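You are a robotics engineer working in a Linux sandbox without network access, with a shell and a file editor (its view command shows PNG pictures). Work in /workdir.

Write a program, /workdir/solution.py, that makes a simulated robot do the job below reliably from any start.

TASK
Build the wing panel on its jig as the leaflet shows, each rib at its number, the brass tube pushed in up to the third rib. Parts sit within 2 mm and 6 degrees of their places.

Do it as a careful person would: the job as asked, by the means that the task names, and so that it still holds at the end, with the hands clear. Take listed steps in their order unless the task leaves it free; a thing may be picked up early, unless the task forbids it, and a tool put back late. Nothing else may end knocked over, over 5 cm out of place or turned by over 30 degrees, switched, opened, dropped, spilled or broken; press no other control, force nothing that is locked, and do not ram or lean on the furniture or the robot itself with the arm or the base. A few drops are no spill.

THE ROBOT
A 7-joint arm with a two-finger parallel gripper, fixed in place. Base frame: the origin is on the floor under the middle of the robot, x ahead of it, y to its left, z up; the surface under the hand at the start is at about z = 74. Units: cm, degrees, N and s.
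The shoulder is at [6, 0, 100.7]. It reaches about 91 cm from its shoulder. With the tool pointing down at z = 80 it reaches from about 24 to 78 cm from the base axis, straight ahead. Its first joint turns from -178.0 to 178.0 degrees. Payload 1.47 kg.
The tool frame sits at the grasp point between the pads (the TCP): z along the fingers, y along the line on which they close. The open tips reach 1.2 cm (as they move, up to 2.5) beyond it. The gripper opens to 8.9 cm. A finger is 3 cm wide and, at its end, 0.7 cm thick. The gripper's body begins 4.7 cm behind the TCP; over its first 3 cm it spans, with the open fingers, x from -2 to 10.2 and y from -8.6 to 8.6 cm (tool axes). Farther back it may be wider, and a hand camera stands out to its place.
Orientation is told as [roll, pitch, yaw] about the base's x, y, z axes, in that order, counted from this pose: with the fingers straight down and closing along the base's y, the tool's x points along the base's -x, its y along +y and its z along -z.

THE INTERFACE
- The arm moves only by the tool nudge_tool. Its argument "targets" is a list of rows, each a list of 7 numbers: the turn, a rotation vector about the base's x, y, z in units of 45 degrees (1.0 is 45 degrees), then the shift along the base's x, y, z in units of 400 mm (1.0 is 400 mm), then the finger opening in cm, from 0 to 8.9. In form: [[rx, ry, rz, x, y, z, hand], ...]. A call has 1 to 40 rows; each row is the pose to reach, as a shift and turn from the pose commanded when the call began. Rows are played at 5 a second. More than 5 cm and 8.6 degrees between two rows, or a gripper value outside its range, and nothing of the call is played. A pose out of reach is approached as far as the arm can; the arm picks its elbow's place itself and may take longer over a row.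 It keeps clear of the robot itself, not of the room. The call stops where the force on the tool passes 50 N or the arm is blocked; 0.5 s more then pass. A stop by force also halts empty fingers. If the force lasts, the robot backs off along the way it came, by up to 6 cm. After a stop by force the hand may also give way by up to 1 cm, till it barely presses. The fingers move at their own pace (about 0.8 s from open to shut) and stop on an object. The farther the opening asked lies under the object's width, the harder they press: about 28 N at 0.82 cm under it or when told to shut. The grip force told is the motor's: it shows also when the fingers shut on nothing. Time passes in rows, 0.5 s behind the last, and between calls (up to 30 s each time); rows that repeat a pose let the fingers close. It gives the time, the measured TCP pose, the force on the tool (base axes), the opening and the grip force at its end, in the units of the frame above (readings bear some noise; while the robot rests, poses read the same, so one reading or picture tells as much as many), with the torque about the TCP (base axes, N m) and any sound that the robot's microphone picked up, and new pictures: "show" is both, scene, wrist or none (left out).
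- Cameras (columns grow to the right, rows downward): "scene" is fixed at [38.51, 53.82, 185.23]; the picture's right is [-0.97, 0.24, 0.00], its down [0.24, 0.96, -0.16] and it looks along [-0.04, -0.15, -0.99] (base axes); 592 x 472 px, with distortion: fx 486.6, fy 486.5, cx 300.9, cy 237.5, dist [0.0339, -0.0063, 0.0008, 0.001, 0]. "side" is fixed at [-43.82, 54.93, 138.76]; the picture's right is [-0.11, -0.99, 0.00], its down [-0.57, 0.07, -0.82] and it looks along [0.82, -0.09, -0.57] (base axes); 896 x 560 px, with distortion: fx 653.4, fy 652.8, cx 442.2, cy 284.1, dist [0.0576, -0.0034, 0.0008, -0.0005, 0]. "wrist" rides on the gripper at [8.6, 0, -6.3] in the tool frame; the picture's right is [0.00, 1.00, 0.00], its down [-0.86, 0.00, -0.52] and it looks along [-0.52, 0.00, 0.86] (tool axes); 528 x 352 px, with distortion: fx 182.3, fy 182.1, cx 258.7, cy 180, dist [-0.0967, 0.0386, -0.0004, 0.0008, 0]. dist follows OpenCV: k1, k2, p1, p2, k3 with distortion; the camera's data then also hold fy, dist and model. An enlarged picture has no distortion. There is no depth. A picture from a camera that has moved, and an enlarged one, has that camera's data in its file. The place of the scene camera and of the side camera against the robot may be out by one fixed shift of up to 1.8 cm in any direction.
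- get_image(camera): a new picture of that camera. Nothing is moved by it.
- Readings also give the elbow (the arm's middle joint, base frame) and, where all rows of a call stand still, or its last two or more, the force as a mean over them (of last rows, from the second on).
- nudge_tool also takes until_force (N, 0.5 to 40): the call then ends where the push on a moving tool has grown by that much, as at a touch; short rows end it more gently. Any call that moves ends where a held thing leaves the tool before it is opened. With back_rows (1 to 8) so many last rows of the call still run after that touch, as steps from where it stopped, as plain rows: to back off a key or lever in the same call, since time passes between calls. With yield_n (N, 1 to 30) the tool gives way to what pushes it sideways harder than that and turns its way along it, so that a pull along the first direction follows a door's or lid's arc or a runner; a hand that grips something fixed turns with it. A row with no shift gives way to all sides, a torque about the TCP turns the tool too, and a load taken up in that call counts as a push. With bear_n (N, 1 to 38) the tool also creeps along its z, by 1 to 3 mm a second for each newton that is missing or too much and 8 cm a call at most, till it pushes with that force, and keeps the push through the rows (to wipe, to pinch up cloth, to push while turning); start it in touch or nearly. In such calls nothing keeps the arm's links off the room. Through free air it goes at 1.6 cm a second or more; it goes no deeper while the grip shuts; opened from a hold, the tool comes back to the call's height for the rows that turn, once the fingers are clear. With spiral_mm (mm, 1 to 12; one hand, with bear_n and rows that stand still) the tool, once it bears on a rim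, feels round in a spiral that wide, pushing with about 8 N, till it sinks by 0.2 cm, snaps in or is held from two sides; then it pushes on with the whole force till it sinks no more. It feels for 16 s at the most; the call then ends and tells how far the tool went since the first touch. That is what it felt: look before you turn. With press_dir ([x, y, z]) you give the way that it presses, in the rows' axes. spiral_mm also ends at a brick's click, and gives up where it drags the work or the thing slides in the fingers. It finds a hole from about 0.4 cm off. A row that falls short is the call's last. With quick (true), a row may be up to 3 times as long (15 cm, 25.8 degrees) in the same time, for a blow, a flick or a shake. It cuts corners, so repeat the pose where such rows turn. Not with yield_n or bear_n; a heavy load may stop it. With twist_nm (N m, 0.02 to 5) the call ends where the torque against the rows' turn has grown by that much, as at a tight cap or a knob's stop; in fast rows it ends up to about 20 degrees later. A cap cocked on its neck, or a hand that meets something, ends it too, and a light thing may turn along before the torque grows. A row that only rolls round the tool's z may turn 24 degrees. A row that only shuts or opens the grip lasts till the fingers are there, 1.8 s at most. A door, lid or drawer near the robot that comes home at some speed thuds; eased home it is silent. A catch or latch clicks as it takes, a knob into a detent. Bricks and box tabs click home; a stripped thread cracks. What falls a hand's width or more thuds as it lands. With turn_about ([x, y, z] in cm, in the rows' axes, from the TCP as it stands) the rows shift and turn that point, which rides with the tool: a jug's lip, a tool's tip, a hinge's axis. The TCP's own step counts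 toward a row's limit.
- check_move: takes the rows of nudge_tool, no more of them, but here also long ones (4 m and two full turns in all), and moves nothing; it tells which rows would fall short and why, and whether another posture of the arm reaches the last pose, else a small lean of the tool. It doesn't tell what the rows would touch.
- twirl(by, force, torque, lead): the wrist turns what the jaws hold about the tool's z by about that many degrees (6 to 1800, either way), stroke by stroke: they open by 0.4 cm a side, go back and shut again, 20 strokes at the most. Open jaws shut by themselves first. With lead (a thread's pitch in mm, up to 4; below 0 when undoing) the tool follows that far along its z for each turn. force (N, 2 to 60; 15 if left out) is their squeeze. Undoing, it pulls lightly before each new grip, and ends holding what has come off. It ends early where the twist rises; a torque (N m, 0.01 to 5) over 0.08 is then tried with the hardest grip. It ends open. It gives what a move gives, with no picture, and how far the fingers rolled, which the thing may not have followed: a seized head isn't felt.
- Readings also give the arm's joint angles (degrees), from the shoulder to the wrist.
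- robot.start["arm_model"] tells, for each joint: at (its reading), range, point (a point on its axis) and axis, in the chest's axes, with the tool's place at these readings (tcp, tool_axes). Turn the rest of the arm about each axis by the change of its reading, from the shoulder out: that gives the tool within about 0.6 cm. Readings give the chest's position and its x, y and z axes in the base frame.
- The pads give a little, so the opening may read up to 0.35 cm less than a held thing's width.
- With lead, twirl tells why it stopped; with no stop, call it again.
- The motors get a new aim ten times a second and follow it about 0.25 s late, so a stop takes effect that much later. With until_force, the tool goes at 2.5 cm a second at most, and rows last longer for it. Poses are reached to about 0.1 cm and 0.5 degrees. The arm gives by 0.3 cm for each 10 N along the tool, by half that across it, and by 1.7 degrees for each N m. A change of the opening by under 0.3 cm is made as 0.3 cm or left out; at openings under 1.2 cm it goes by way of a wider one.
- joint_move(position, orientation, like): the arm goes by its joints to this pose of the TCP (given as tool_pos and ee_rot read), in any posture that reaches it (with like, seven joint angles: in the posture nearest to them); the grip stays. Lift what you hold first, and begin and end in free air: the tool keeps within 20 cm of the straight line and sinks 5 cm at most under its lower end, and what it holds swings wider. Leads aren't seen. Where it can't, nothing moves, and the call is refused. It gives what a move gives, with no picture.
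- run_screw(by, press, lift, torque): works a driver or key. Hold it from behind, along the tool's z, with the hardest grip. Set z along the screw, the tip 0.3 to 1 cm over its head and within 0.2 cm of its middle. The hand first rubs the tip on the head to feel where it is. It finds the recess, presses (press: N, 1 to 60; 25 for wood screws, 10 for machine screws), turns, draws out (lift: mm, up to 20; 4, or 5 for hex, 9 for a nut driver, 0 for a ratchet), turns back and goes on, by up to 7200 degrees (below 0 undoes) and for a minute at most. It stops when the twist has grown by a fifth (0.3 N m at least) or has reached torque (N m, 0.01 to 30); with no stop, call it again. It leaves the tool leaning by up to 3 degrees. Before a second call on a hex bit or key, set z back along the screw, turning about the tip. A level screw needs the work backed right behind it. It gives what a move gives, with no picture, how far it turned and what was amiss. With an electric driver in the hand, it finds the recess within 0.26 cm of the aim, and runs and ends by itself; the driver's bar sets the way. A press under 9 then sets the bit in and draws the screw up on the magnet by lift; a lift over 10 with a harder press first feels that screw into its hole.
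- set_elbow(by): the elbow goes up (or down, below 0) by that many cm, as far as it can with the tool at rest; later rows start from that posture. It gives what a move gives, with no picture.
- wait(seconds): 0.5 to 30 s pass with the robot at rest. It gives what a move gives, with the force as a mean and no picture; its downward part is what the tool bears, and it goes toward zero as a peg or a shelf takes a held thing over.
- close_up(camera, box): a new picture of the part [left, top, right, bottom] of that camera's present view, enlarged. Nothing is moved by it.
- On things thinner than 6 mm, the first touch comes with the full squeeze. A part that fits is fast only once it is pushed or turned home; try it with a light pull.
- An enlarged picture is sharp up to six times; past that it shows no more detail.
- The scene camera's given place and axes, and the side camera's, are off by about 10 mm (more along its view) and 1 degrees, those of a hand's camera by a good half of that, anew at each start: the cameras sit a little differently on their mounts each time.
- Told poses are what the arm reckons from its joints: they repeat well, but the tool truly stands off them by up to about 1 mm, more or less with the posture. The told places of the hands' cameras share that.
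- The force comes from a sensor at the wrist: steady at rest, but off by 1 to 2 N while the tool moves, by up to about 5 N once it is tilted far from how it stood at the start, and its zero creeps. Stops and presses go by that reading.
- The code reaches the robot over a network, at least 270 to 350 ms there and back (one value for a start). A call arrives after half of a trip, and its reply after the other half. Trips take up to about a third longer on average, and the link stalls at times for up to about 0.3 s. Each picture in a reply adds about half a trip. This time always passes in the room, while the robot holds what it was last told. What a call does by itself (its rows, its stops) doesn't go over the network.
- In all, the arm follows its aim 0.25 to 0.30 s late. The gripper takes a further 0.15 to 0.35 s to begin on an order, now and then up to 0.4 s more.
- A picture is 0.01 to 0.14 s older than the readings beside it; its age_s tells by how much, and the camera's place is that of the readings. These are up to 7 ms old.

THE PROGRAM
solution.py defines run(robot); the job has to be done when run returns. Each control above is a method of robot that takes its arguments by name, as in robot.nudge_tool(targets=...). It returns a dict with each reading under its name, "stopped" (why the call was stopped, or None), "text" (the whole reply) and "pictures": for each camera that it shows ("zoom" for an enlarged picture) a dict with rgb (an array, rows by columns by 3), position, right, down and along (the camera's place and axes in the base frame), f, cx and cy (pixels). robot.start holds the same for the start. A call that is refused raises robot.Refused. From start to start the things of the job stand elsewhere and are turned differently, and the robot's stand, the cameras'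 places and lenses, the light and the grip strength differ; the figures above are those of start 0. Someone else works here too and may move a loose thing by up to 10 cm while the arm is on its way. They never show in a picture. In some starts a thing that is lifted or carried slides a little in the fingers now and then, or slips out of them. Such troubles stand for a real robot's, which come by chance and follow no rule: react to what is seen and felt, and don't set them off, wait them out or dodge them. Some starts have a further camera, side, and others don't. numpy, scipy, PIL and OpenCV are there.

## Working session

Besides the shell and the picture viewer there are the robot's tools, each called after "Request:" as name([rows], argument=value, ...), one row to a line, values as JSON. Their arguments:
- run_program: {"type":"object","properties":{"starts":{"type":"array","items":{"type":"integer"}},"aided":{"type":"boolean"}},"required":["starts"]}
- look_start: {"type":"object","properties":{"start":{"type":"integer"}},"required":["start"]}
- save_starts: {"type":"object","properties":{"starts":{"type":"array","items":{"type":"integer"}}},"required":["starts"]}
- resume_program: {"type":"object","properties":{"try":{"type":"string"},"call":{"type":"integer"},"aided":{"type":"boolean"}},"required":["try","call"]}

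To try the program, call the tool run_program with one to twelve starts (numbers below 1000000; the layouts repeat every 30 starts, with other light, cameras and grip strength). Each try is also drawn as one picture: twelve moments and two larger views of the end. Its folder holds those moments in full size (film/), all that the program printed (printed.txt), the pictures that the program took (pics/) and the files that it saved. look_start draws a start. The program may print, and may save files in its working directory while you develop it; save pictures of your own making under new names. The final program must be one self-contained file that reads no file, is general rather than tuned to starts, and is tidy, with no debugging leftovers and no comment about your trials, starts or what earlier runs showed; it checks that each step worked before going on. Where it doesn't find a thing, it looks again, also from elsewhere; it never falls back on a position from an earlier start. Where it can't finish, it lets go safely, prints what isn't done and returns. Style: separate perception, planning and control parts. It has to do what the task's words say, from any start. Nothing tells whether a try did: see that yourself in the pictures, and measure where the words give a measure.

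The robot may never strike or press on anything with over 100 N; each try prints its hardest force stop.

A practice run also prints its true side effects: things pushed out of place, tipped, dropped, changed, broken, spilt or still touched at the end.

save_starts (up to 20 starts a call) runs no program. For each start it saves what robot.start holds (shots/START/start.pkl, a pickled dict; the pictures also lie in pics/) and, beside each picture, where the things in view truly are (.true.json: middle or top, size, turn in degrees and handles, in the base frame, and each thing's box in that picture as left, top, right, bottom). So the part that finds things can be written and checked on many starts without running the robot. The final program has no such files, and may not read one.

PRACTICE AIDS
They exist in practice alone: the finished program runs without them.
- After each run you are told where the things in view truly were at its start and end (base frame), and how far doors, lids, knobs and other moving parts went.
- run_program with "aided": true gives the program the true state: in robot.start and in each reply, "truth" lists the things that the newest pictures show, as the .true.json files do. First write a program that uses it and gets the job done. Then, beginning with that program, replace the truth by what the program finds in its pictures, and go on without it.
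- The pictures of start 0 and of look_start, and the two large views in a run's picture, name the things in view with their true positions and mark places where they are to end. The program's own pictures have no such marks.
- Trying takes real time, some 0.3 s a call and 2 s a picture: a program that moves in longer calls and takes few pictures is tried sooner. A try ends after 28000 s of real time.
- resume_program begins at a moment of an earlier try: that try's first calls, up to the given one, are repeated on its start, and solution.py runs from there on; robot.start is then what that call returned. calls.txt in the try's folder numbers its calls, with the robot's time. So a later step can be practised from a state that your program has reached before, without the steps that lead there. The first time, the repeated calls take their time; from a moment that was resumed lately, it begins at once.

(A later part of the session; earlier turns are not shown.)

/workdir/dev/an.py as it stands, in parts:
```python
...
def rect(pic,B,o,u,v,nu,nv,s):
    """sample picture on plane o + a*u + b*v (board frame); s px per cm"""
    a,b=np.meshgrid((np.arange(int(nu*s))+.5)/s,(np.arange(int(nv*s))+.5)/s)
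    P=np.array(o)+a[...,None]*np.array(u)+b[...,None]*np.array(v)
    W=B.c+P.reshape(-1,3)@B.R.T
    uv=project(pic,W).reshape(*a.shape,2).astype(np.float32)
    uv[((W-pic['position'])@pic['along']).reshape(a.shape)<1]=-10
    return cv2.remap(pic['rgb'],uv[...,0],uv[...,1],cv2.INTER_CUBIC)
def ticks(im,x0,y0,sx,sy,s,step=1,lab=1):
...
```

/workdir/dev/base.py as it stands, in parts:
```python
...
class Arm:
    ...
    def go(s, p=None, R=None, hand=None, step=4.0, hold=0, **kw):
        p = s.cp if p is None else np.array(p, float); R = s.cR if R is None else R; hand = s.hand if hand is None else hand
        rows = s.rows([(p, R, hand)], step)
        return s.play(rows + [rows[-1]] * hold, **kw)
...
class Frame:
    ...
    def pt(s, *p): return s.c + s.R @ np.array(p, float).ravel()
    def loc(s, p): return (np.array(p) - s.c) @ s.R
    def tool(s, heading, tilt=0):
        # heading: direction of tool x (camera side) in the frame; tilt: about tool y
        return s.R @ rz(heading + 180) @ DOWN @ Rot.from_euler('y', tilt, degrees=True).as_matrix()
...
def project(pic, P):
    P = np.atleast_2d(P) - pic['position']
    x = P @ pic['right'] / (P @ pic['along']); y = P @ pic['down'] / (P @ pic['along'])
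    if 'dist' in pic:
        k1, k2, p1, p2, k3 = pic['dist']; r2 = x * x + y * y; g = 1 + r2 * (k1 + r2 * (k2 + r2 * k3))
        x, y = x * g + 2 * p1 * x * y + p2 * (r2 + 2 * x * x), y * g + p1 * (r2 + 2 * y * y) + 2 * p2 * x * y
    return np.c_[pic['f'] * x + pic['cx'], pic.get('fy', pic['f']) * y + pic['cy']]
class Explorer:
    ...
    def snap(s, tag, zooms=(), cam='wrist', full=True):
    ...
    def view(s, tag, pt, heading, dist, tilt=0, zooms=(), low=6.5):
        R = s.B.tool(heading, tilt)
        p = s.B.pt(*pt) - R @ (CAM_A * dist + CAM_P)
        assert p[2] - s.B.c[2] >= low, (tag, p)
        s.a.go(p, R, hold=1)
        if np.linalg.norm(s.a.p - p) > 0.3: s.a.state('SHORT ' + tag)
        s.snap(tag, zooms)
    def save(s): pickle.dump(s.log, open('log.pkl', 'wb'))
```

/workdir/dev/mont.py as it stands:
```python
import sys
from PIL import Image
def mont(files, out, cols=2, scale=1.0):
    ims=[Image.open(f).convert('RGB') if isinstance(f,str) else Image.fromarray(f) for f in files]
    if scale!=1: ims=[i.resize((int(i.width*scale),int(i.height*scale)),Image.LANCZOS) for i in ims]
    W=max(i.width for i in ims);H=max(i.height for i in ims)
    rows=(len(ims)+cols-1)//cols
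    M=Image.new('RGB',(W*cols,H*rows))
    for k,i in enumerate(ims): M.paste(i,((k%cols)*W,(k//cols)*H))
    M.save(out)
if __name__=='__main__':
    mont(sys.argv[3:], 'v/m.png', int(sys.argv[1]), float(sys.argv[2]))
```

View /workdir/v/m.png

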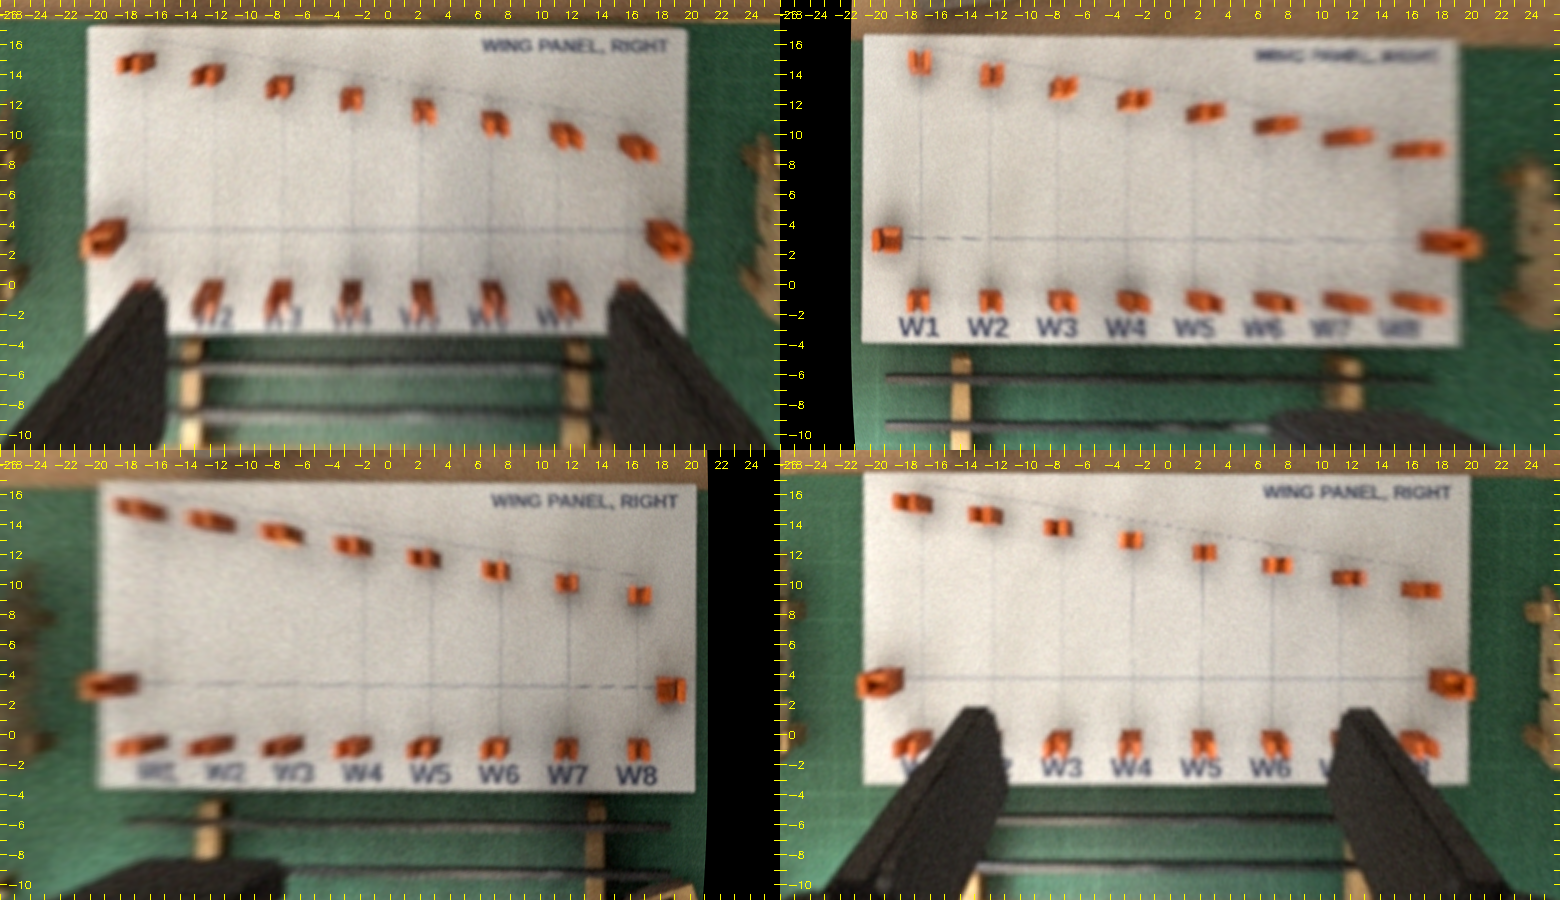

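```bash
cd /workdir; cat > dev/ba0.py <<'E'
import sys; sys.path.insert(0,'dev')
from an import *
from scipy.optimize import least_squares
from scipy.ndimage import map_coordinates, gaussian_filter1d
L=pickle.load(open('runs/004_start0/log.pkl','rb'))
def adj(pic,he,R):
    """he: shift (tool axes) and rotvec (tool axes) of the camera"""
    q=dict(pic); dR=Rot.from_rotvec(R@he[3:]).as_matrix()
    q['position']=pic['position']+R@he[:3]
    for k in('right','down','along'): q[k]=dR@pic[k]
    return q
def lines(g):
    w,y0,y1,h,ys,pitch=g
    out=[((-w,y0,h),(w,y0,h),'e'),((w,y0,h),(w,y1,h),'e'),((w,y1,h),(-w,y1,h),'e'),((-w,y1,h),(-w,y0,h),'e'),((-15,ys,h),(15,ys,h),'r')]
    for i in range(8): out.append((((i-3.5)*pitch,4,h),((i-3.5)*pitch,7.5,h),'r'))
    return out
def samples(g):
    P=[];T=[];K=[]
    for a,b,k in lines(g):
        a=np.array(a,float);b=np.array(b,float);n=40 if k=='e' or a[0]!=b[0] else 6
        t=(np.arange(n)+.5)/n
        P.append(a+t[:,None]*(b-a));T.append(np.tile((b-a)/np.linalg.norm(b-a),(n,1)));K+= [k]*n
    return np.vstack(P),np.vstack(T),np.array(K)
x=np.r_[np.zeros(6),36.8,45.3,-45,76.7, 19.8,-3.7,16.7,1.2,3.2,4.6]
def frame(x): return Frame([x[6],x[7],x[9]-1.2],x[8])
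def geo(x): return np.r_[x[10],6.5-(x[12]-x[11])/2,6.5+(x[12]-x[11])/2,1.2,x[14],x[15]]
views=[7,18,19,20,23,25,34,35]
for rad in (12,6,3,2,2):
    obs=[]
    for i in views:
        pic=adj(L[i][3],x[:6],L[i][2]);B=frame(x);P,T,K=samples(geo(x))
        W=B.c+P@B.R.T;uv=project(pic,W);t=project(pic,W+.05*T@B.R.T)-uv;t/=np.linalg.norm(t,axis=1)[:,None];n=np.c_[t[:,1],-t[:,0]]
        s=np.arange(-rad-2,rad+2.01,.25);im=(pic['rgb'].min(2)/255.)**2.2
        prof=np.mean([map_coordinates(im,[(uv[:,1]+a*t[:,1])[:,None]+s*n[:,1:],(uv[:,0]+a*t[:,0])[:,None]+s*n[:,:1]],order=1,cval=np.nan) for a in(-2,-1,0,1,2)],0)
        sc=np.where((K=='e')[:,None],gaussian_filter1d(prof,2,axis=1,order=1),gaussian_filter1d(prof,3,axis=1,order=2)*30)[:,8:-8];s=s[8:-8]
        ok=np.isfinite(sc).all(1)&((W-pic['position'])@pic['along']>3);sc=np.nan_to_num(sc);j=np.clip(sc.argmax(1),1,len(s)-2);r=np.arange(len(j))
        a,b,c=sc[r,j-1],sc[r,j],sc[r,j+1];d=s[j]+.25*np.clip((a-c)/(2*(a-2*b+c)-1e-12),-1,1)
        ok&=(b>.008)&((K=='e')|(rad<4))
        obs.append((i,ok,uv+n*d[:,None],n))
    def res(x):
        out=[];B=frame(x);P,T,K=samples(geo(x));W=B.c+P@B.R.T
        for i,ok,q,n in obs: out.append(((project(adj(L[i][3],x[:6],L[i][2]),W)-q)*n).sum(1)[ok])
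        return np.r_[np.concatenate(out),x[11]+3.7,x[13]-1.2]
    r=least_squares(res,x,loss='cauchy',f_scale=rad/6);x=r.x
    print(rad,len(r.fun),np.median(abs(r.fun)).round(3),x[:3].round(3),np.degrees(x[3:6]).round(2),x[6:10].round(3),geo(x).round(3))
np.save('dev/he0.npy',x)
E
python3 dev/ba0.py
```

```text
12 1097 0.112 [-0.579 -0.03  -0.065] [-0.19 -0.39 -0.3 ] [ 36.713  45.282 -44.986  77.274] [19.537 -3.523 16.523  1.2    3.2    4.6  ]
6 1069 0.101 [-0.595 -0.044 -0.043] [-0.21 -0.37 -0.33] [ 36.716  45.287 -44.981  77.28 ] [19.525 -3.51  16.51   1.2    3.2    4.6  ]
3 1734 0.12 [-0.606 -0.04  -0.053] [-0.2  -0.37 -0.33] [ 36.714  45.283 -44.979  77.297] [19.517 -3.504 16.504  1.2    3.309  4.509]
2 1738 0.118 [-0.607 -0.043 -0.055] [-0.21 -0.36 -0.33] [ 36.715  45.284 -44.981  77.3  ] [19.517 -3.504 16.504  1.2    3.309  4.502]
2 1738 0.117 [-0.607 -0.043 -0.055] [-0.21 -0.36 -0.33] [ 36.715  45.284 -44.981  77.3  ] [19.517 -3.504 16.504  1.2    3.309  4.502]
```

```bash
cd /workdir; cat >> dev/an.py <<'E'
def adj(pic,he,R):
    q=dict(pic); dR=Rot.from_rotvec(R@he[3:6]).as_matrix()
    q['position']=pic['position']+R@he[:3]
    for k in('right','down','along'): q[k]=dR@pic[k]
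    return q
HE0=np.load('/workdir/dev/he0.npy'); B0=Frame([36.715,45.284,75.5],-44.98)
E
python3 - <<'E'
import sys; sys.path.insert(0,'dev')
from an import *
L=pickle.load(open('runs/004_start0/log.pkl','rb'))
ims=[]
for i,X in ((11,25.5-.15),(13,30.7-.15),(17,41.1-.15),(37,-25.5+.15)):
    p=adj(L[i][3],HE0,L[i][2])
    ims.append(ticks(rect(p,B0,(X,-3.5,3.6),(0,1,0),(0,0,-1),19,4,80),-3.5,3.6,1,-1,80,.5,1))
mont(ims,'v/m.png',1)
ims=[]
for i,X in ((11,16),(47,-42)):
    p=adj(L[i][3],HE0,L[i][2])
    ims.append(ticks(rect(p,B0,(X,17 if X>0 else 2,0),(1,0,0),(0,-1,0),22,22,30),X,17 if X>0 else 2,1,-1,30,1,1))
mont(ims,'v/m2.png',2)
E
```

```text
(no output)
```

View /workdir/v/m.png

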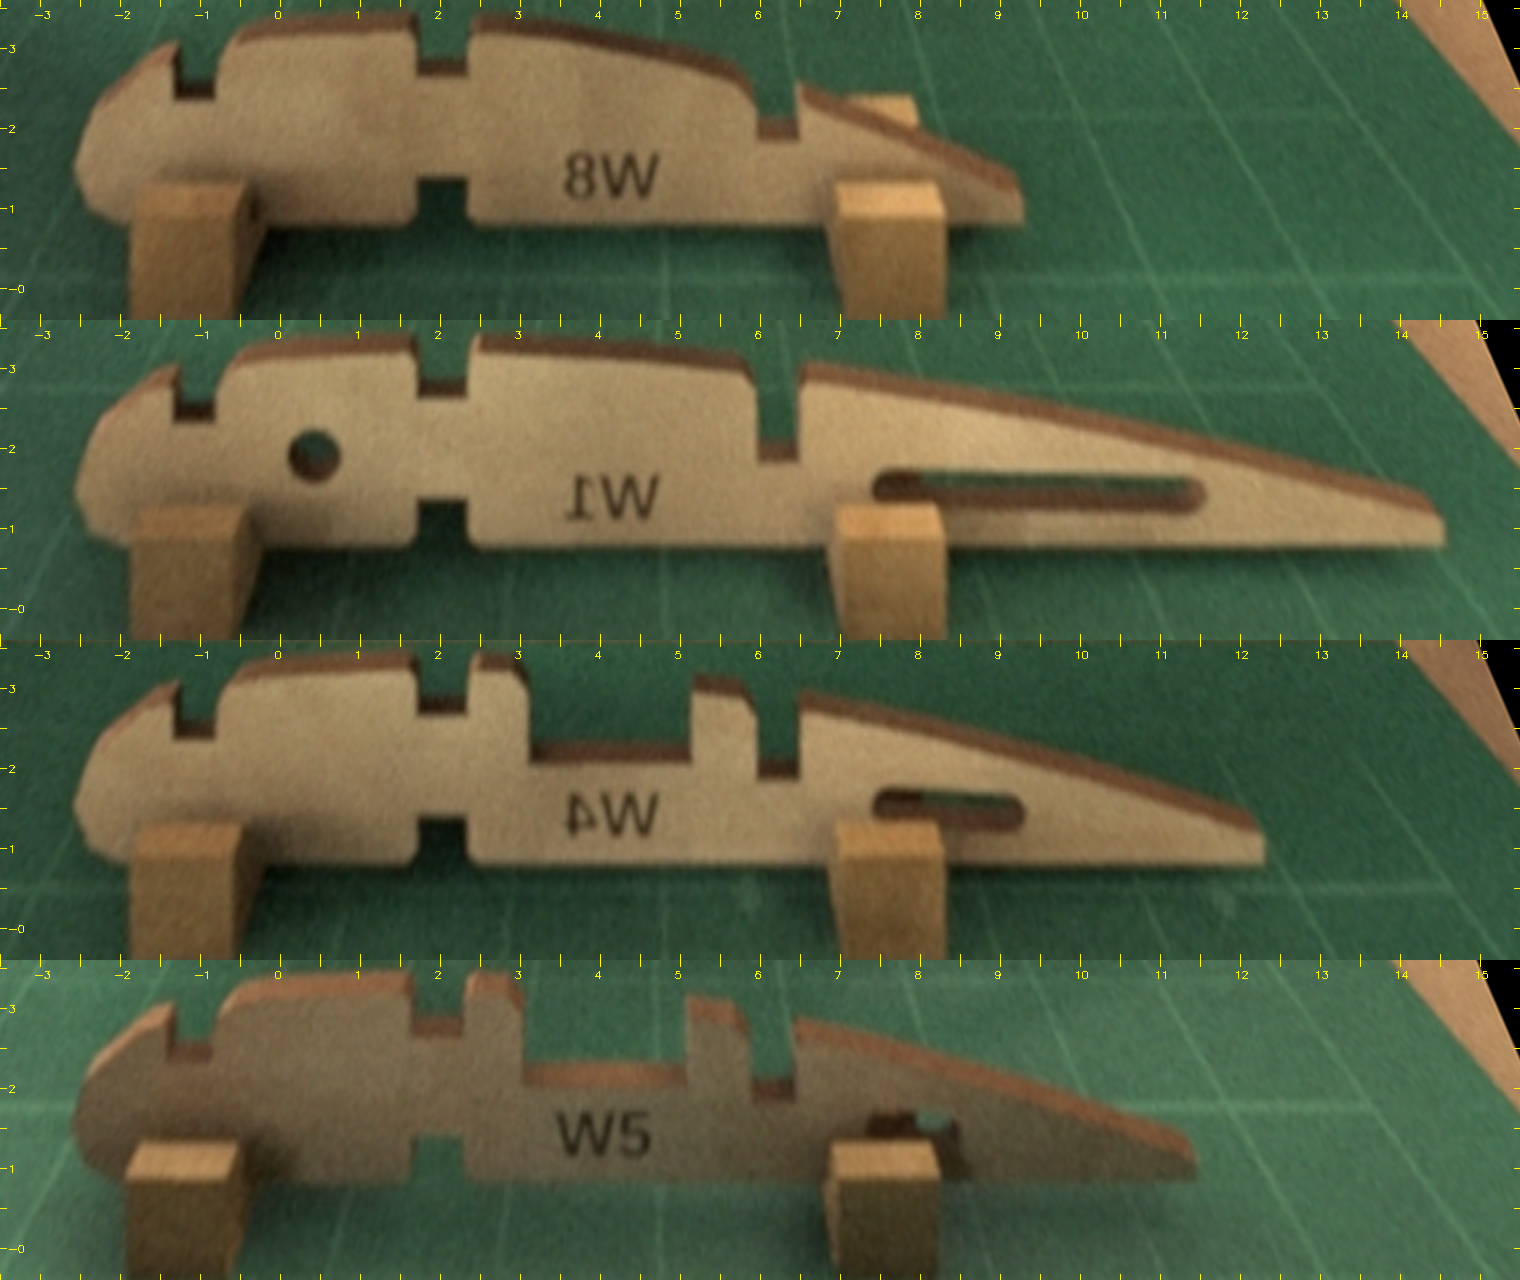

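View /workdir/v/m2.png

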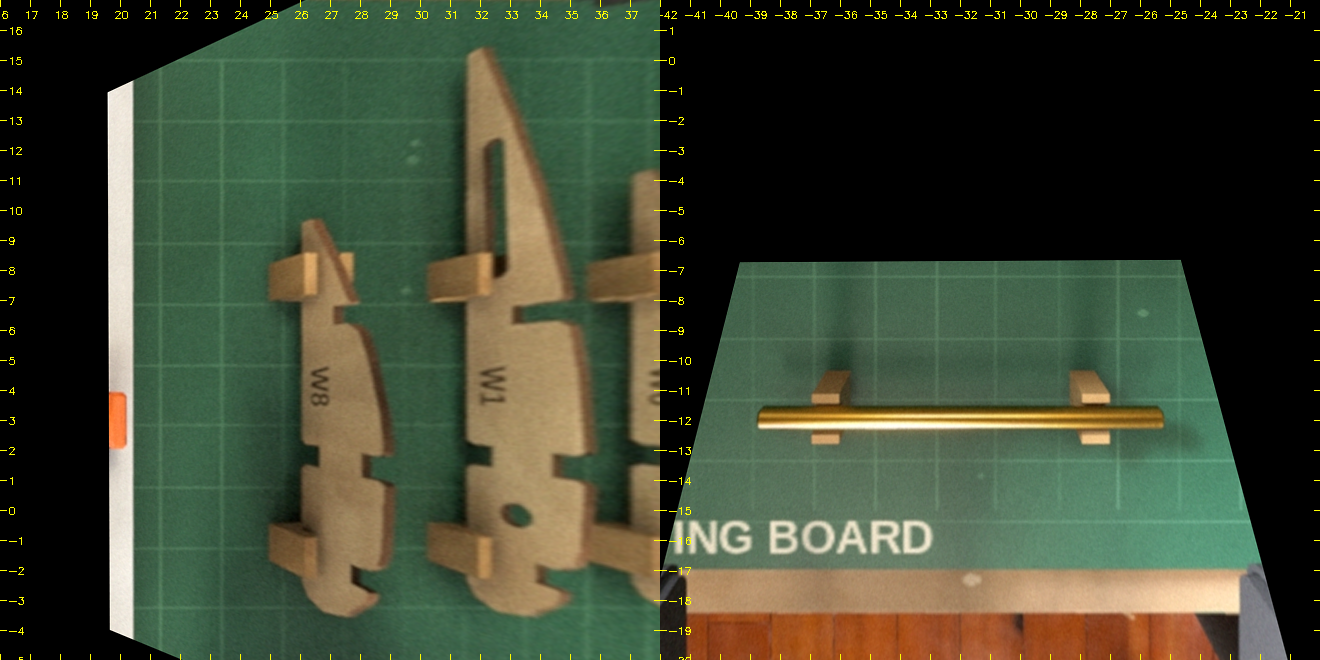

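```bash
cd /workdir
cat > dev/e1.py <<'E'
def run(robot):
    B = Frame([36.715, 45.284, 75.5], -44.98); e = Explorer(robot, B); a = e.a
    def st(tag):
        r = a.rep; extra = [l for l in r['text'].split('\n') if l.split(':')[0] not in ('clock','tool_pos','ee_rot','wrist_force','ft_torque','grip_width','finger_force','joint angles','elbow','chest position','chest axes',"joints allow a turn about the tool's z of")]
        print(tag, B.loc(a.p).round(2), 'err', ((a.p - a.cp) @ B.R).round(2), 'rot', np.degrees(Rot.from_matrix(B.R.T @ a.R @ a.cR.T @ B.R).as_rotvec()).round(1), 'f', (a.f @ B.R).round(1), 'tq', (np.array(r['ft_torque']) @ B.R).round(2), 'w', a.w, r['finger_force'], extra)
    a.go(B.pt(0, 0, 22), B.tool(180))
    a.go(B.pt(0, 7, 8), B.tool(90), hold=2); st('above')
    for w in (0, 2, 5):
        a.go(B.pt(0, 7, 5), hand=w, hold=5); st('w')
        e.snap('fing%g' % w, [((264, 270), 3)] if w == 0 else [])
        a.go(B.pt(0, 7, 2.5), step=0.2, until_force=3); st('touch')
        a.go(a.cp, hold=3); st(' rest')
    a.go(B.pt(0, 7, 8))
    a.go(B.pt(0, -12.2, 9), B.tool(0), 2.0, hold=2); st('over spar'); e.snap('overspar')
    a.go(B.pt(0, -12.2, 3.4), step=1, hold=2); st('down')
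    a.go(hand=0, hold=5); st('grip')
    a.go(B.pt(0, -12.2, 8), step=1, hold=2); st('lift'); e.snap('sparheld')
    a.go(B.pt(0, 3.3, 8)); a.go(B.pt(0, 3.3, 6), hold=2); st('hover'); e.snap('sparhover', [((18, 3.3, 3), 4), ((-18, 3.3, 3), 5)])
    e.snap('side', [((0, 3.3, 3), 3)], 'side')
    for z in (5.4, 5.2, 5.0, 4.8, 4.6, 4.4, 4.2):
        a.go(B.pt(0, 3.3, z), hold=3); st('z%g' % z)
        if a.f[2] > 12: break
    e.snap('spardown', [((18, 3.3, 3), 4), ((-18, 3.3, 3), 5)])
    e.snap('side', [((0, 3.3, 3), 3)], 'side')
    a.go(hand=2, hold=4); st('open')
    a.go(B.pt(0, 3.3, 10))
    a.go(B.pt(30.7, 4, 10), B.tool(90), 2.0, hold=2); st('over rib'); e.snap('overrib')
    a.go(B.pt(30.7, 4, 3.9), step=1, hold=2); st('down')
    a.go(hand=0, hold=5); st('grip')
    a.go(B.pt(30.7, 4, 10), step=1, hold=2); st('lift'); e.snap('ribheld', [((264, 180), 2)])
    a.go(B.pt(-15.75, 5.3, 10)); a.go(B.pt(-15.75, 5.3, 7), hold=2); st('hover'); e.snap('ribhover', [((264, 180), 2), ((264, 270), 4)])
    e.snap('side', [((-15.75, 6, 5), 5)], 'side')
    for z in (6.4, 6.2, 6.0, 5.8, 5.6, 5.4, 5.2):
        a.go(B.pt(-15.75, 5.3, z), hold=3); st('z%g' % z)
        if a.f[2] > 15: break
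    a.go(hand=2, hold=4); st('open')
    a.go(B.pt(-15.75, 5.3, 12))
    e.view('rib', (-15.75, 6, 3.5), 180, 16, -15, [((-15.75, 6.5, 3.5), 2.2)], low=6)
    e.save()
E
cat dev/base.py dev/e1.py > solution.py
```

```text
(no output)
```

Request:
run_program(starts=[0])

```text
start 0: the program ran to its end; ended at 105 s after 69 calls; force stops 0; side effects: none; picture: runs/005_start0/film.png
truly, at the start (base frame, cm): panel rib middle [62.7, 27.8, 77.3], turned -45.0 degrees; panel rib middle [19.0, 70.9, 77.3], turned -45.0 degrees; panel rib middle [11.4, 78.0, 77.3], turned -45.0 degrees; panel rib middle [69.2, 19.6, 77.3], turned -45.0 degrees; panel rib middle [21.9, 66.4, 77.3], turned -45.0 degrees; panel rib middle [65.0, 22.8, 77.3], turned -45.0 degrees; panel rib middle [14.0, 73.3, 77.3], turned -45.0 degrees; panel rib middle [57.1, 29.6, 77.3], turned -45.0 degrees; spruce spar middle [26.0, 34.5, 77.0], turned -45.0 degrees; spruce spar middle [28.2, 36.7, 77.0], turned -45.0 degrees; carbon stringer middle [30.4, 38.9, 76.9], turned -45.0 degrees; carbon stringer middle [32.6, 41.1, 76.9], turned -45.0 degrees; servo mount middle [40.7, 24.8, 76.0], turned 153.0 degrees; aileron servo middle [69.7, 8.3, 74.6], turned -123.0 degrees; joiner tube middle [6.4, 60.1, 76.9], turned -45.0 degrees; wing board middle [36.8, 45.3, 75.5], turned -45.0 degrees
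truly, at the end (base frame, cm): panel rib middle [30.8, 61.6, 79.3], turned -45.0 degrees; panel rib middle [19.0, 70.9, 77.3], turned -45.0 degrees; panel rib middle [11.4, 78.0, 77.3], turned -45.0 degrees; panel rib middle [69.2, 19.6, 77.3], turned -45.0 degrees; panel rib middle [21.9, 66.4, 77.3], turned -45.0 degrees; panel rib middle [65.0, 22.8, 77.3], turned -45.0 degrees; panel rib middle [14.0, 73.3, 77.3], turned -45.0 degrees; panel rib middle [57.1, 29.6, 77.3], turned -45.0 degrees; spruce spar middle [26.0, 34.5, 77.0], turned -45.0 degrees; spruce spar middle [39.1, 47.6, 78.4], turned -45.0 degrees; carbon stringer middle [30.4, 38.9, 76.9], turned -45.0 degrees; carbon stringer middle [32.6, 41.1, 76.9], turned -45.0 degrees; servo mount middle [40.7, 24.8, 76.0], turned 153.0 degrees; aileron servo middle [69.7, 8.3, 74.6], turned -123.0 degrees; joiner tube middle [6.4, 60.1, 76.9], turned -45.0 degrees; wing jig middle [41.4, 49.9, 77.1], turned -45.0 degrees
[-0.03  0.07  0.41] rot [ 0.1  0.1 -0.1] f [-0.3 -1.6  6.6] tq [ 0.01 -0.05  0.04] w 0.61 26.9 ['mean force: [-1.07, -0.84, 6.89]']
z4.2 [-0.03  3.38  4.81] err [-0.03  0.08  0.61] rot [ 0.2  0.2 -0.1] f [-0. -3. 10.] tq [-0.08  0.02  0.06] w 0.61 26.7 ['mean force: [-2.23, -2.23, 10.3]']
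open [-0.03  3.37  4.81] err [-0.03  0.07  0.61] rot [ 0.2  0.2 -0.1] f [0.1 0.2 0.2] tq [-0.02 -0.01  0.  ] w 1.98 0.1 ['mean force: [0.2, 0.07, 0.28]']
over rib [30.69  4.01  9.98] err [-0.01  0.01 -0.02] rot [ 0.1  0.2 -0.2] f [ 0.1  0.1 -0.2] tq [0. 0. 0.] w 1.98 0.0 ['mean force: [0.25, 0.02, 0.13]']
down [30.69  3.97  3.9 ] err [-0.01 -0.03  0.  ] rot [ 0.1  0.2 -0.3] f [-0.1  0.1  0.3] tq [-0.01 -0.01 -0.01] w 1.98 0.1 ['mean force: [0.17, 0.2, -0.05]']
grip [30.74  3.96  3.92] err [ 0.04 -0.04  0.02] rot [ 0.   0.2 -0.2] f [ 1.5 -0.4  0. ] tq [-0.03 -0.04  0.05] w 0.32 24.8 ['mean force: [0.54, -0.63, 0.12]']
lift [30.71  3.94  9.96] err [ 0.01 -0.06 -0.04] rot [ 0.   0.2 -0.2] f [0.4 0.4 0.1] tq [-0.04  0.04 -0.01] w 0.29 25.0 ['mean force: [0.16, -0.04, 0.07]']
hover [-15.74   5.22   6.97] err [ 0.01 -0.08 -0.03] rot [ 0.   0.2 -0.2] f [0.1 0.2 0.1] tq [-0.02  0.01  0.  ] w 0.29 25.4 ['mean force: [0.43, 0.47, -0.38]']
z6.4 [-15.72   5.3    6.38] err [ 0.03 -0.   -0.02] rot [ 0.   0.2 -0.1] f [0.9 0.2 0.2] tq [-0.03  0.03  0.03] w 0.32 24.6 ['mean force: [0.63, -0.27, 0.26]']
z6.2 [-15.72   5.29   6.16] err [ 0.03 -0.01 -0.04] rot [ 0.   0.2 -0.2] f [0.4 0.4 0. ] tq [-0.04  0.    0.01] w 0.32 25.1 ['mean force: [0.65, -0.14, 0.15]']
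z6 [-15.72   5.27   5.97] err [ 0.03 -0.03 -0.03] rot [ 0.   0.2 -0.2] f [0.4 0.2 0.1] tq [-0.01 -0.01  0.01] w 0.29 24.7 ['mean force: [0.51, 0.05, 0.15]']
z5.8 [-15.7    5.29   5.93] err [ 0.05 -0.01  0.13] rot [ 0.1  0.2 -0.2] f [0.2 0.6 2.1] tq [0.11 0.01 0.  ] w 0.29 24.8 ['mean force: [0.39, -0.3, 2.58]']
z5.6 [-15.7    5.31   5.93] err [0.05 0.01 0.33] rot [ 0.1  0.2 -0.2] f [ 1.2 -2.1  6.6] tq [-0.22 -0.04  0.04] w 0.32 25.2 ['mean force: [-0.18, -1.65, 5.7]']
z5.4 [-15.71   5.33   5.93] err [0.04 0.03 0.53] rot [ 0.1  0.2 -0.2] f [ 2.3 -2.5  8.5] tq [-0.1  -0.06  0.04] w 0.32 25.2 ['mean force: [0.0, -3.43, 8.62]']
z5.2 [-15.71   5.34   5.93] err [0.04 0.04 0.73] rot [ 0.1  0.3 -0.2] f [ 2.3 -1.6 10.6] tq [-0.22 -0.02  0.04] w 0.32 25.0 ['mean force: [0.35, -2.62, 10.63]']
open [-15.71   5.33   5.94] err [0.04 0.03 0.74] rot [ 0.1  0.2 -0.2] f [0.1 0.3 0.2] tq [-0.03  0.03  0.  ] w 1.98 0.0 ['mean force: [0.41, 0.12, 0.5]']
```

```bash
cd /workdir; head -24 runs/005_start0/printed.txt | sed 's/rot \[[^]]*\] //; s/tq \[[^]]*\] //'; python3 - <<'E'
import pickle,sys
sys.path.insert(0,'dev')
from mont import mont
L=pickle.load(open('runs/005_start0/log.pkl','rb'))
print([(i,l[0]) for i,l in enumerate(L)])
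mont([L[i][3]['rgb'] for i in (0,6,7,8,12,13,19,20,21)],'v/m.png',3,1.0)
E
```

```text
above [0.02 7.02 7.94] err [ 0.02  0.02 -0.06] f [-0.3 -0.1  0.2] w 8.9 0.1 ['mean force: [0.28, 0.24, 0.03]']
w [0.02 7.   4.99] err [ 0.02  0.   -0.01] f [-0.2 -0.1  0.1] w 0.0 20.4 ['mean force: [-0.11, 0.11, 0.0]']
touch [0.05 7.   4.09] err [0. 0. 0.] f [-0.1 -0.2  0.7] w 0.0 21.8 ["stopped in row 7: the force on the tool changed by as much as was asked; the commanded pose now lies on the row's line, as far along as the tool got"]
 rest [0.05 7.02 4.09] err [0.   0.01 0.  ] f [0.  0.3 0.2] w 0.0 21.9 ['mean force: [-0.04, -0.04, 0.46]']
w [-0.01  7.04  4.97] err [-0.01  0.04 -0.03] f [-0.1  0.1  0.2] w 1.98 0.1 ['mean force: [-0.08, 0.06, 0.11]']
touch [-0.05  7.06  4.18] err [0. 0. 0.] f [-0.2 -0.1  0.4] w 1.98 0.0 ["stopped in row 6: the force on the tool changed by as much as was asked; the commanded pose now lies on the row's line, as far along as the tool got"]
 rest [-0.05  7.06  4.18] err [0. 0. 0.] f [-0.2 -0.1  0.5] w 1.98 0.0 ['mean force: [-0.09, -0.05, 0.46]']
w [0.04 6.87 4.97] err [ 0.04 -0.13 -0.03] f [0.  0.1 0.1] w 4.99 0.0 ['mean force: [0.01, 0.15, 0.06]']
touch [0.02 6.95 3.95] err [0. 0. 0.] f [0.  0.  0.6] w 4.99 0.2 ["stopped in row 8: the force on the tool changed by as much as was asked; the commanded pose now lies on the row's line, as far along as the tool got"]
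 rest [0.02 6.95 3.95] err [0. 0. 0.] f [-0.  -0.4  0. ] w 4.99 0.1 ['mean force: [-0.05, -0.06, 0.54]']
over spar [-1.00e-02 -1.22e+01  8.96e+00] err [-0.01 -0.   -0.04] f [0.  0.  0.3] w 1.98 0.1 ['mean force: [-0.01, -0.01, 0.18]']
down [  0.02 -12.22   3.38] err [ 0.02 -0.02 -0.02] f [0.  0.3 0.3] w 1.98 0.1 ['mean force: [0.21, 0.18, 0.16]']
grip [  0.02 -12.22   3.39] err [ 0.02 -0.02 -0.01] f [0.  0.1 0.2] w 0.61 27.1 ['mean force: [0.19, 0.09, 0.21]']
lift [ 1.000e-02 -1.224e+01  7.980e+00] err [ 0.01 -0.04 -0.02] f [ 0.   0.1 -0.1] w 0.61 27.0 ['mean force: [0.17, -0.05, -0.03]']
hover [0.01 3.24 5.97] err [ 0.01 -0.06 -0.03] f [-0.1  0.2  0. ] w 0.61 26.9 ['mean force: [0.27, 0.25, -0.04]']
z5.4 [0.   3.29 5.35] err [ 0.   -0.01 -0.05] f [0.  0.1 0.2] w 0.61 27.0 ['mean force: [0.15, -0.02, 0.07]']
z5.2 [0.   3.33 5.18] err [ 0.    0.03 -0.02] f [0.  0.7 0.6] w 0.61 26.8 ['mean force: [0.49, 0.25, 0.5]']
z5 [-0.01  3.33  4.93] err [-0.01  0.03 -0.07] f [-0.1  1.   0. ] w 0.61 26.9 ['mean force: [0.71, 0.76, 0.15]']
z4.8 [-0.03  3.35  4.81] err [-0.03  0.05  0.01] f [ 0.2 -0.1  1.2] w 0.61 26.6 ['mean force: [0.2, -0.11, 1.18]']
z4.6 [-0.03  3.35  4.81] err [-0.03  0.05  0.21] f [ 0.3 -1.4  4.2] w 0.61 27.1 ['mean force: [-0.74, -1.18, 4.17]']
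z4.4 [-0.03  3.37  4.81] err [-0.03  0.07  0.41] f [-0.3 -1.6  6.6] w 0.61 26.9 ['mean force: [-1.07, -0.84, 6.89]']
z4.2 [-0.03  3.38  4.81] err [-0.03  0.08  0.61] f [-0. -3. 10.] w 0.61 26.7 ['mean force: [-2.23, -2.23, 10.3]']
open [-0.03  3.37  4.81] err [-0.03  0.07  0.61] f [0.1 0.2 0.2] w 1.98 0.1 ['mean force: [0.2, 0.07, 0.28]']
over rib [30.69  4.01  9.98] err [-0.01  0.01 -0.02] f [ 0.1  0.1 -0.2] w 1.98 0.0 ['mean force: [0.25, 0.02, 0.13]']
[(0, 'fing0'), (1, 'fing0_z'), (2, 'fing2'), (3, 'fing5'), (4, 'overspar'), (5, 'sparheld'), (6, 'sparhover'), (7, 'sparhover_z'), (8, 'sparhover_z'), (9, 'side'), (10, 'side_z'), (11, 'spardown'), (12, 'spardown_z'), (13, 'spardown_z'), (14, 'side'), (15, 'side_z'), (16, 'overrib'), (17, 'ribheld'), (18, 'ribheld_z'), (19, 'ribhover'), (20, 'ribhover_z'), (21, 'ribhover_z'), (22, 'side'), (23, 'side_z'), (24, 'rib'), (25, 'rib_z')]
```

View /workdir/v/m.png

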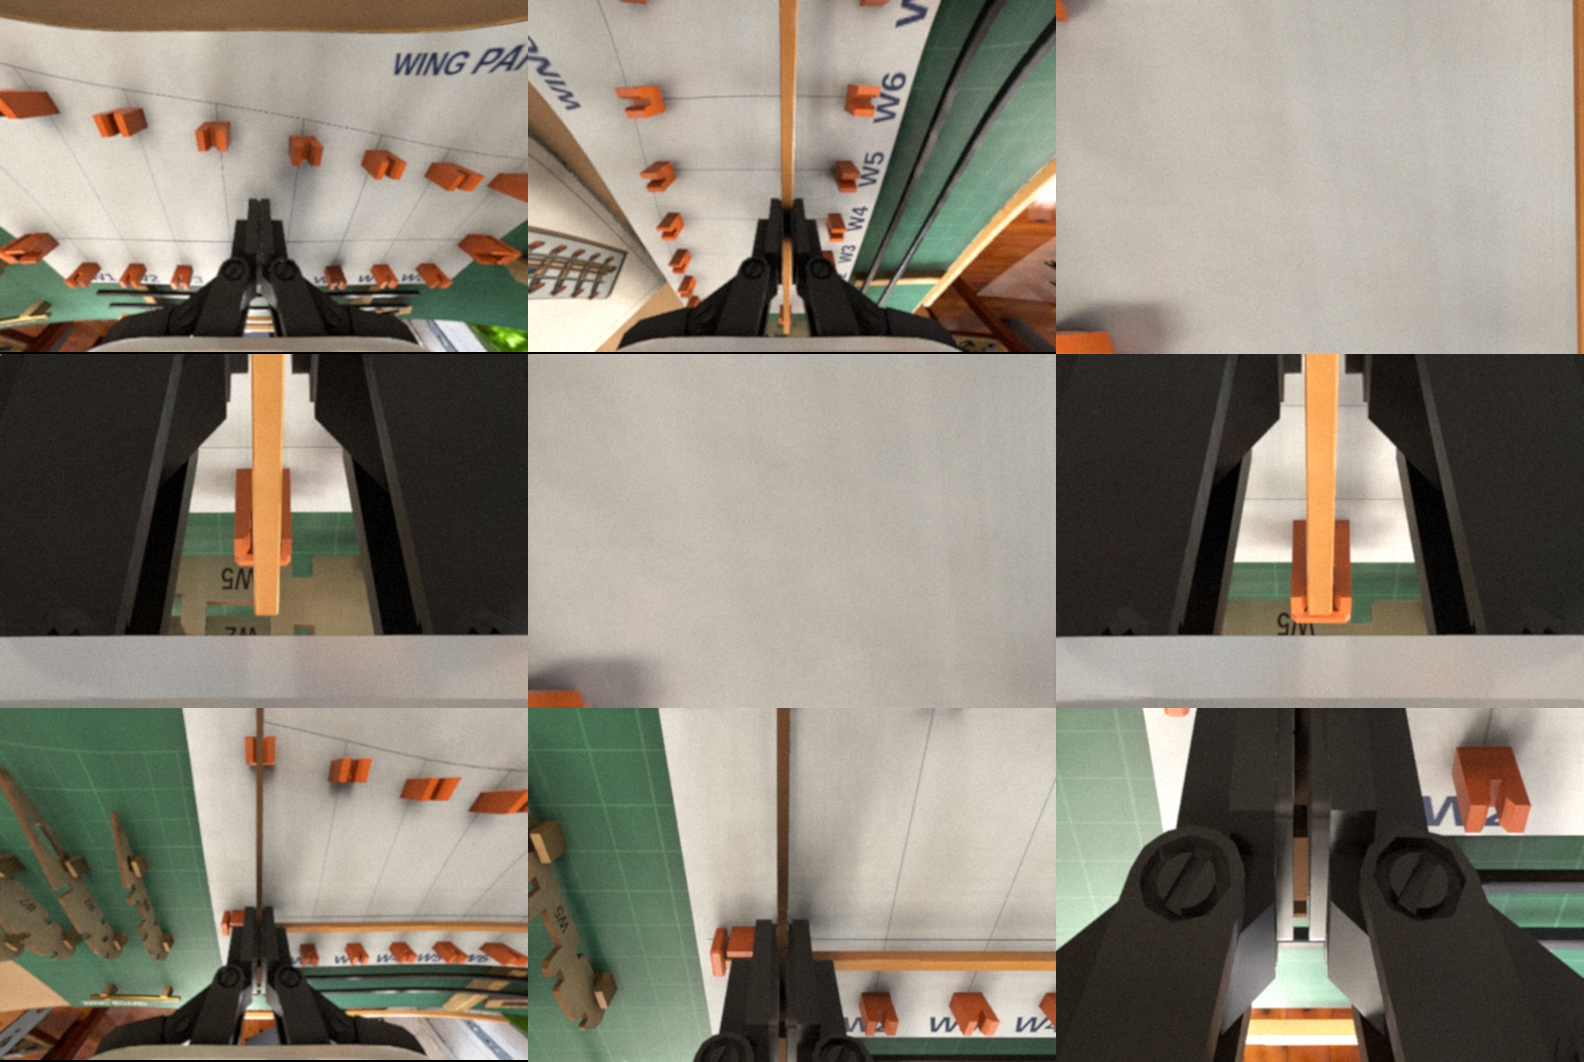

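```bash
cd /workdir
sed -i 's/x\[11\]+3.7,x\[13\]-1.2\]/x[11]+3.7,x[13]-1.2,1000*(x[9]-77.1)]/' dev/ba0.py; python3 dev/ba0.py | tail -1
python3 - <<'E'
import sys; sys.path.insert(0,'dev')
from an import *
L=pickle.load(open('runs/004_start0/log.pkl','rb'))
ims=[]
def R(i,o,u,v,nu,nv,s,x0,y0,sy=-1):
    ims.append(ticks(rect(adj(L[i][3],HE0,L[i][2]),B0,o,u,v,nu,nv,s),x0,y0,1,sy,s,.2,1))
for i in (27,33):
    a=np.radians(18);u=np.array([np.cos(a),np.sin(a),0]);v=np.array([np.sin(a),-np.cos(a),0])
    R(i,np.array([17.3,-11.7,1.1])-3.2*u-2*v,u,v,6.4,4,80,-3.2,2)
i=27;R(i,np.array([17.3,-11.7,0])-3.2*u-1.0*v+[0,0,2.5],u,(0,0,-1),6.4,4,80,-3.2,2.5)
for i in (29,31):
    a=np.radians(282-180);u=np.array([np.cos(a),np.sin(a),0]);v=np.array([np.sin(a),-np.cos(a),0])
    R(i,np.array([49.4,-2.9,-.3])-3.2*u-2*v,u,v,6.4,4,80,-3.2,2)
R(22,(-18.5,-.6+.55,4.5),(1,0,0),(0,0,-1),6.4,4,80,-18.5,4.5)
R(22,(-18.5,1,3.3),(1,0,0),(0,-1,0),6.4,4,80,-18.5,1)
R(21,(-21,5.3,3.3),(1,0,0),(0,-1,0),6.4,4,80,-21,5.3)
R(21,(-21,5.3,1.6),(1,0,0),(0,-1,0),6.4,4,80,-21,5.3)
mont(ims,'v/m.png',3)
E
```

```text
2 1739 0.135 [-0.603 -0.043  0.14 ] [-0.21 -0.37 -0.33] [ 36.717  45.286 -44.984  77.1  ] [19.521 -3.507 16.507  1.2    3.308  4.503]
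```

View /workdir/v/m.png

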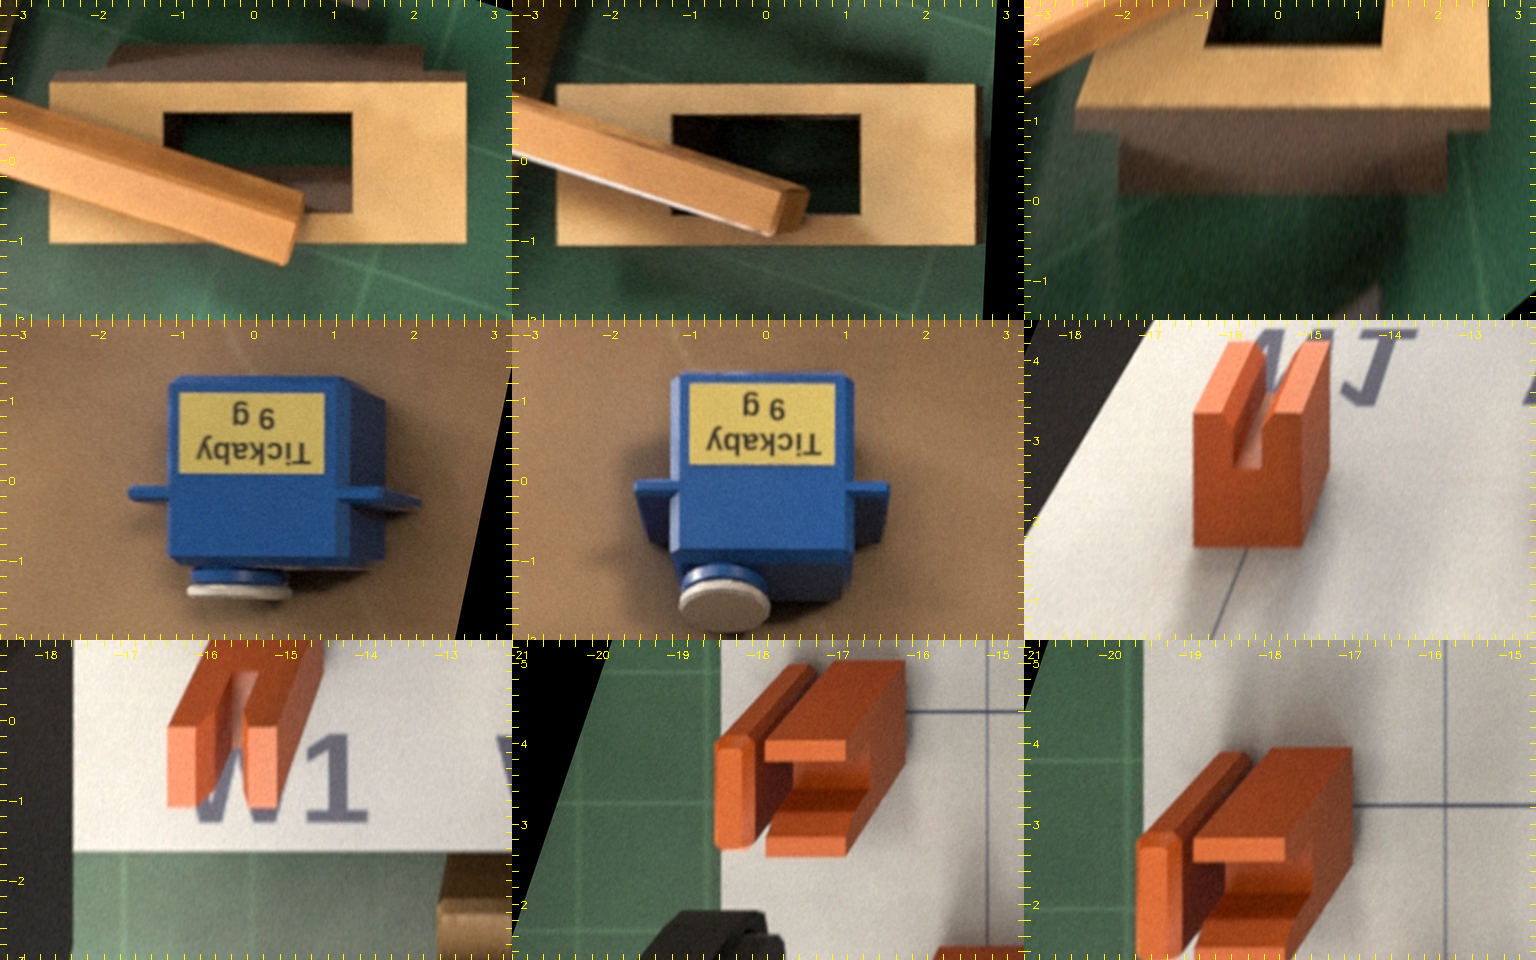

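```bash
cd /workdir
cat >> dev/base.py <<'E'
np.set_printoptions(suppress=True, linewidth=200)
SKIP = ('clock','tool_pos','ee_rot','wrist_force','ft_torque','grip_width','finger_force','joint angles','elbow','chest position','chest axes',"joints allow a turn about the tool's z of",'mean force')
def status(a, B, tag):
    r = a.rep; extra = [l[:70] for l in r['text'].split('\n') if l.split(':')[0] not in SKIP]
    f = np.array(r.get('mean force', r['wrist_force']))
    print(tag, B.loc(a.p).round(2), 'rot', np.degrees(Rot.from_matrix(B.R.T @ a.R @ a.cR.T @ B.R).as_rotvec()).round(1), 'f', (f @ B.R).round(1), 'tq', (np.array(r['ft_torque']) @ B.R).round(2), 'w', a.w, *extra)
E
cat > dev/e1.py <<'E'
def run(robot):
    B = Frame([36.715, 45.284, 75.5], -44.98); e = Explorer(robot, B); a = e.a
    st = lambda t: status(a, B, t)
    a.go(B.pt(-10, 6, 14), B.tool(90))
    for w in (0, 2, 5, 8.9):
        a.go(B.pt(-20, 0, 12), B.tool(45), w, hold=5)
        e.snap('g%g' % w, [((-20, 0, 14), 5)], 'side'); e.snap('w%g' % w)
    a.go(B.pt(-20, 0, 12), B.tool(135), 0, hold=5); e.snap('gs', [((-20, 0, 14), 5), ((-20, 0, 19), 2.5)], 'side')
    for i, X in enumerate((30.7, -30.7, -41.1, 41.1, -25.5, 35.9, -35.9, 25.5)):
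        if i == 0: continue
        Xj = (i - 3.5) * 4.5
        a.go(B.pt(X, 4.3, 8), B.tool(90), 1.6)
        a.go(B.pt(X, 4.3, 3.6), step=1.5, hold=2)
        a.go(hand=0, hold=5); st('grip')
        a.go(B.pt(X, 4.3, 9), step=1.5)
        a.go(B.pt(Xj, 5.6, 9)); a.go(B.pt(Xj, 5.6, 6.8), hold=2)
        a.go(B.pt(Xj, 5.6, 5.2), step=.3, hold=3); st('W%d' % (i + 1))
        if i == 1:
            a.go(B.pt(Xj, 5.6, 4.0), step=.3, hold=3); st('hard')
            a.go(B.pt(Xj, 5.6, 5.9), step=.3, hold=3); st('pull')
            a.go(B.pt(Xj, 5.6, 5.2), step=.3, hold=3); st('again')
        a.go(hand=1.6, hold=4)
        a.go(B.pt(Xj, 5.6, 9))
    e.view('ribs', (0, 6, 3.5), 90, 22, 0, [((0, 6.5, 3.5), 1.8)], low=6)
    e.save()
E
cat dev/base.py dev/e1.py > solution.py; tail -4 runs/005_start0/calls.txt
```

```text
66 99.8 s nudge_tool
67 103.3 s nudge_tool
68 103.7 s get_image
69 104.2 s close_up
```

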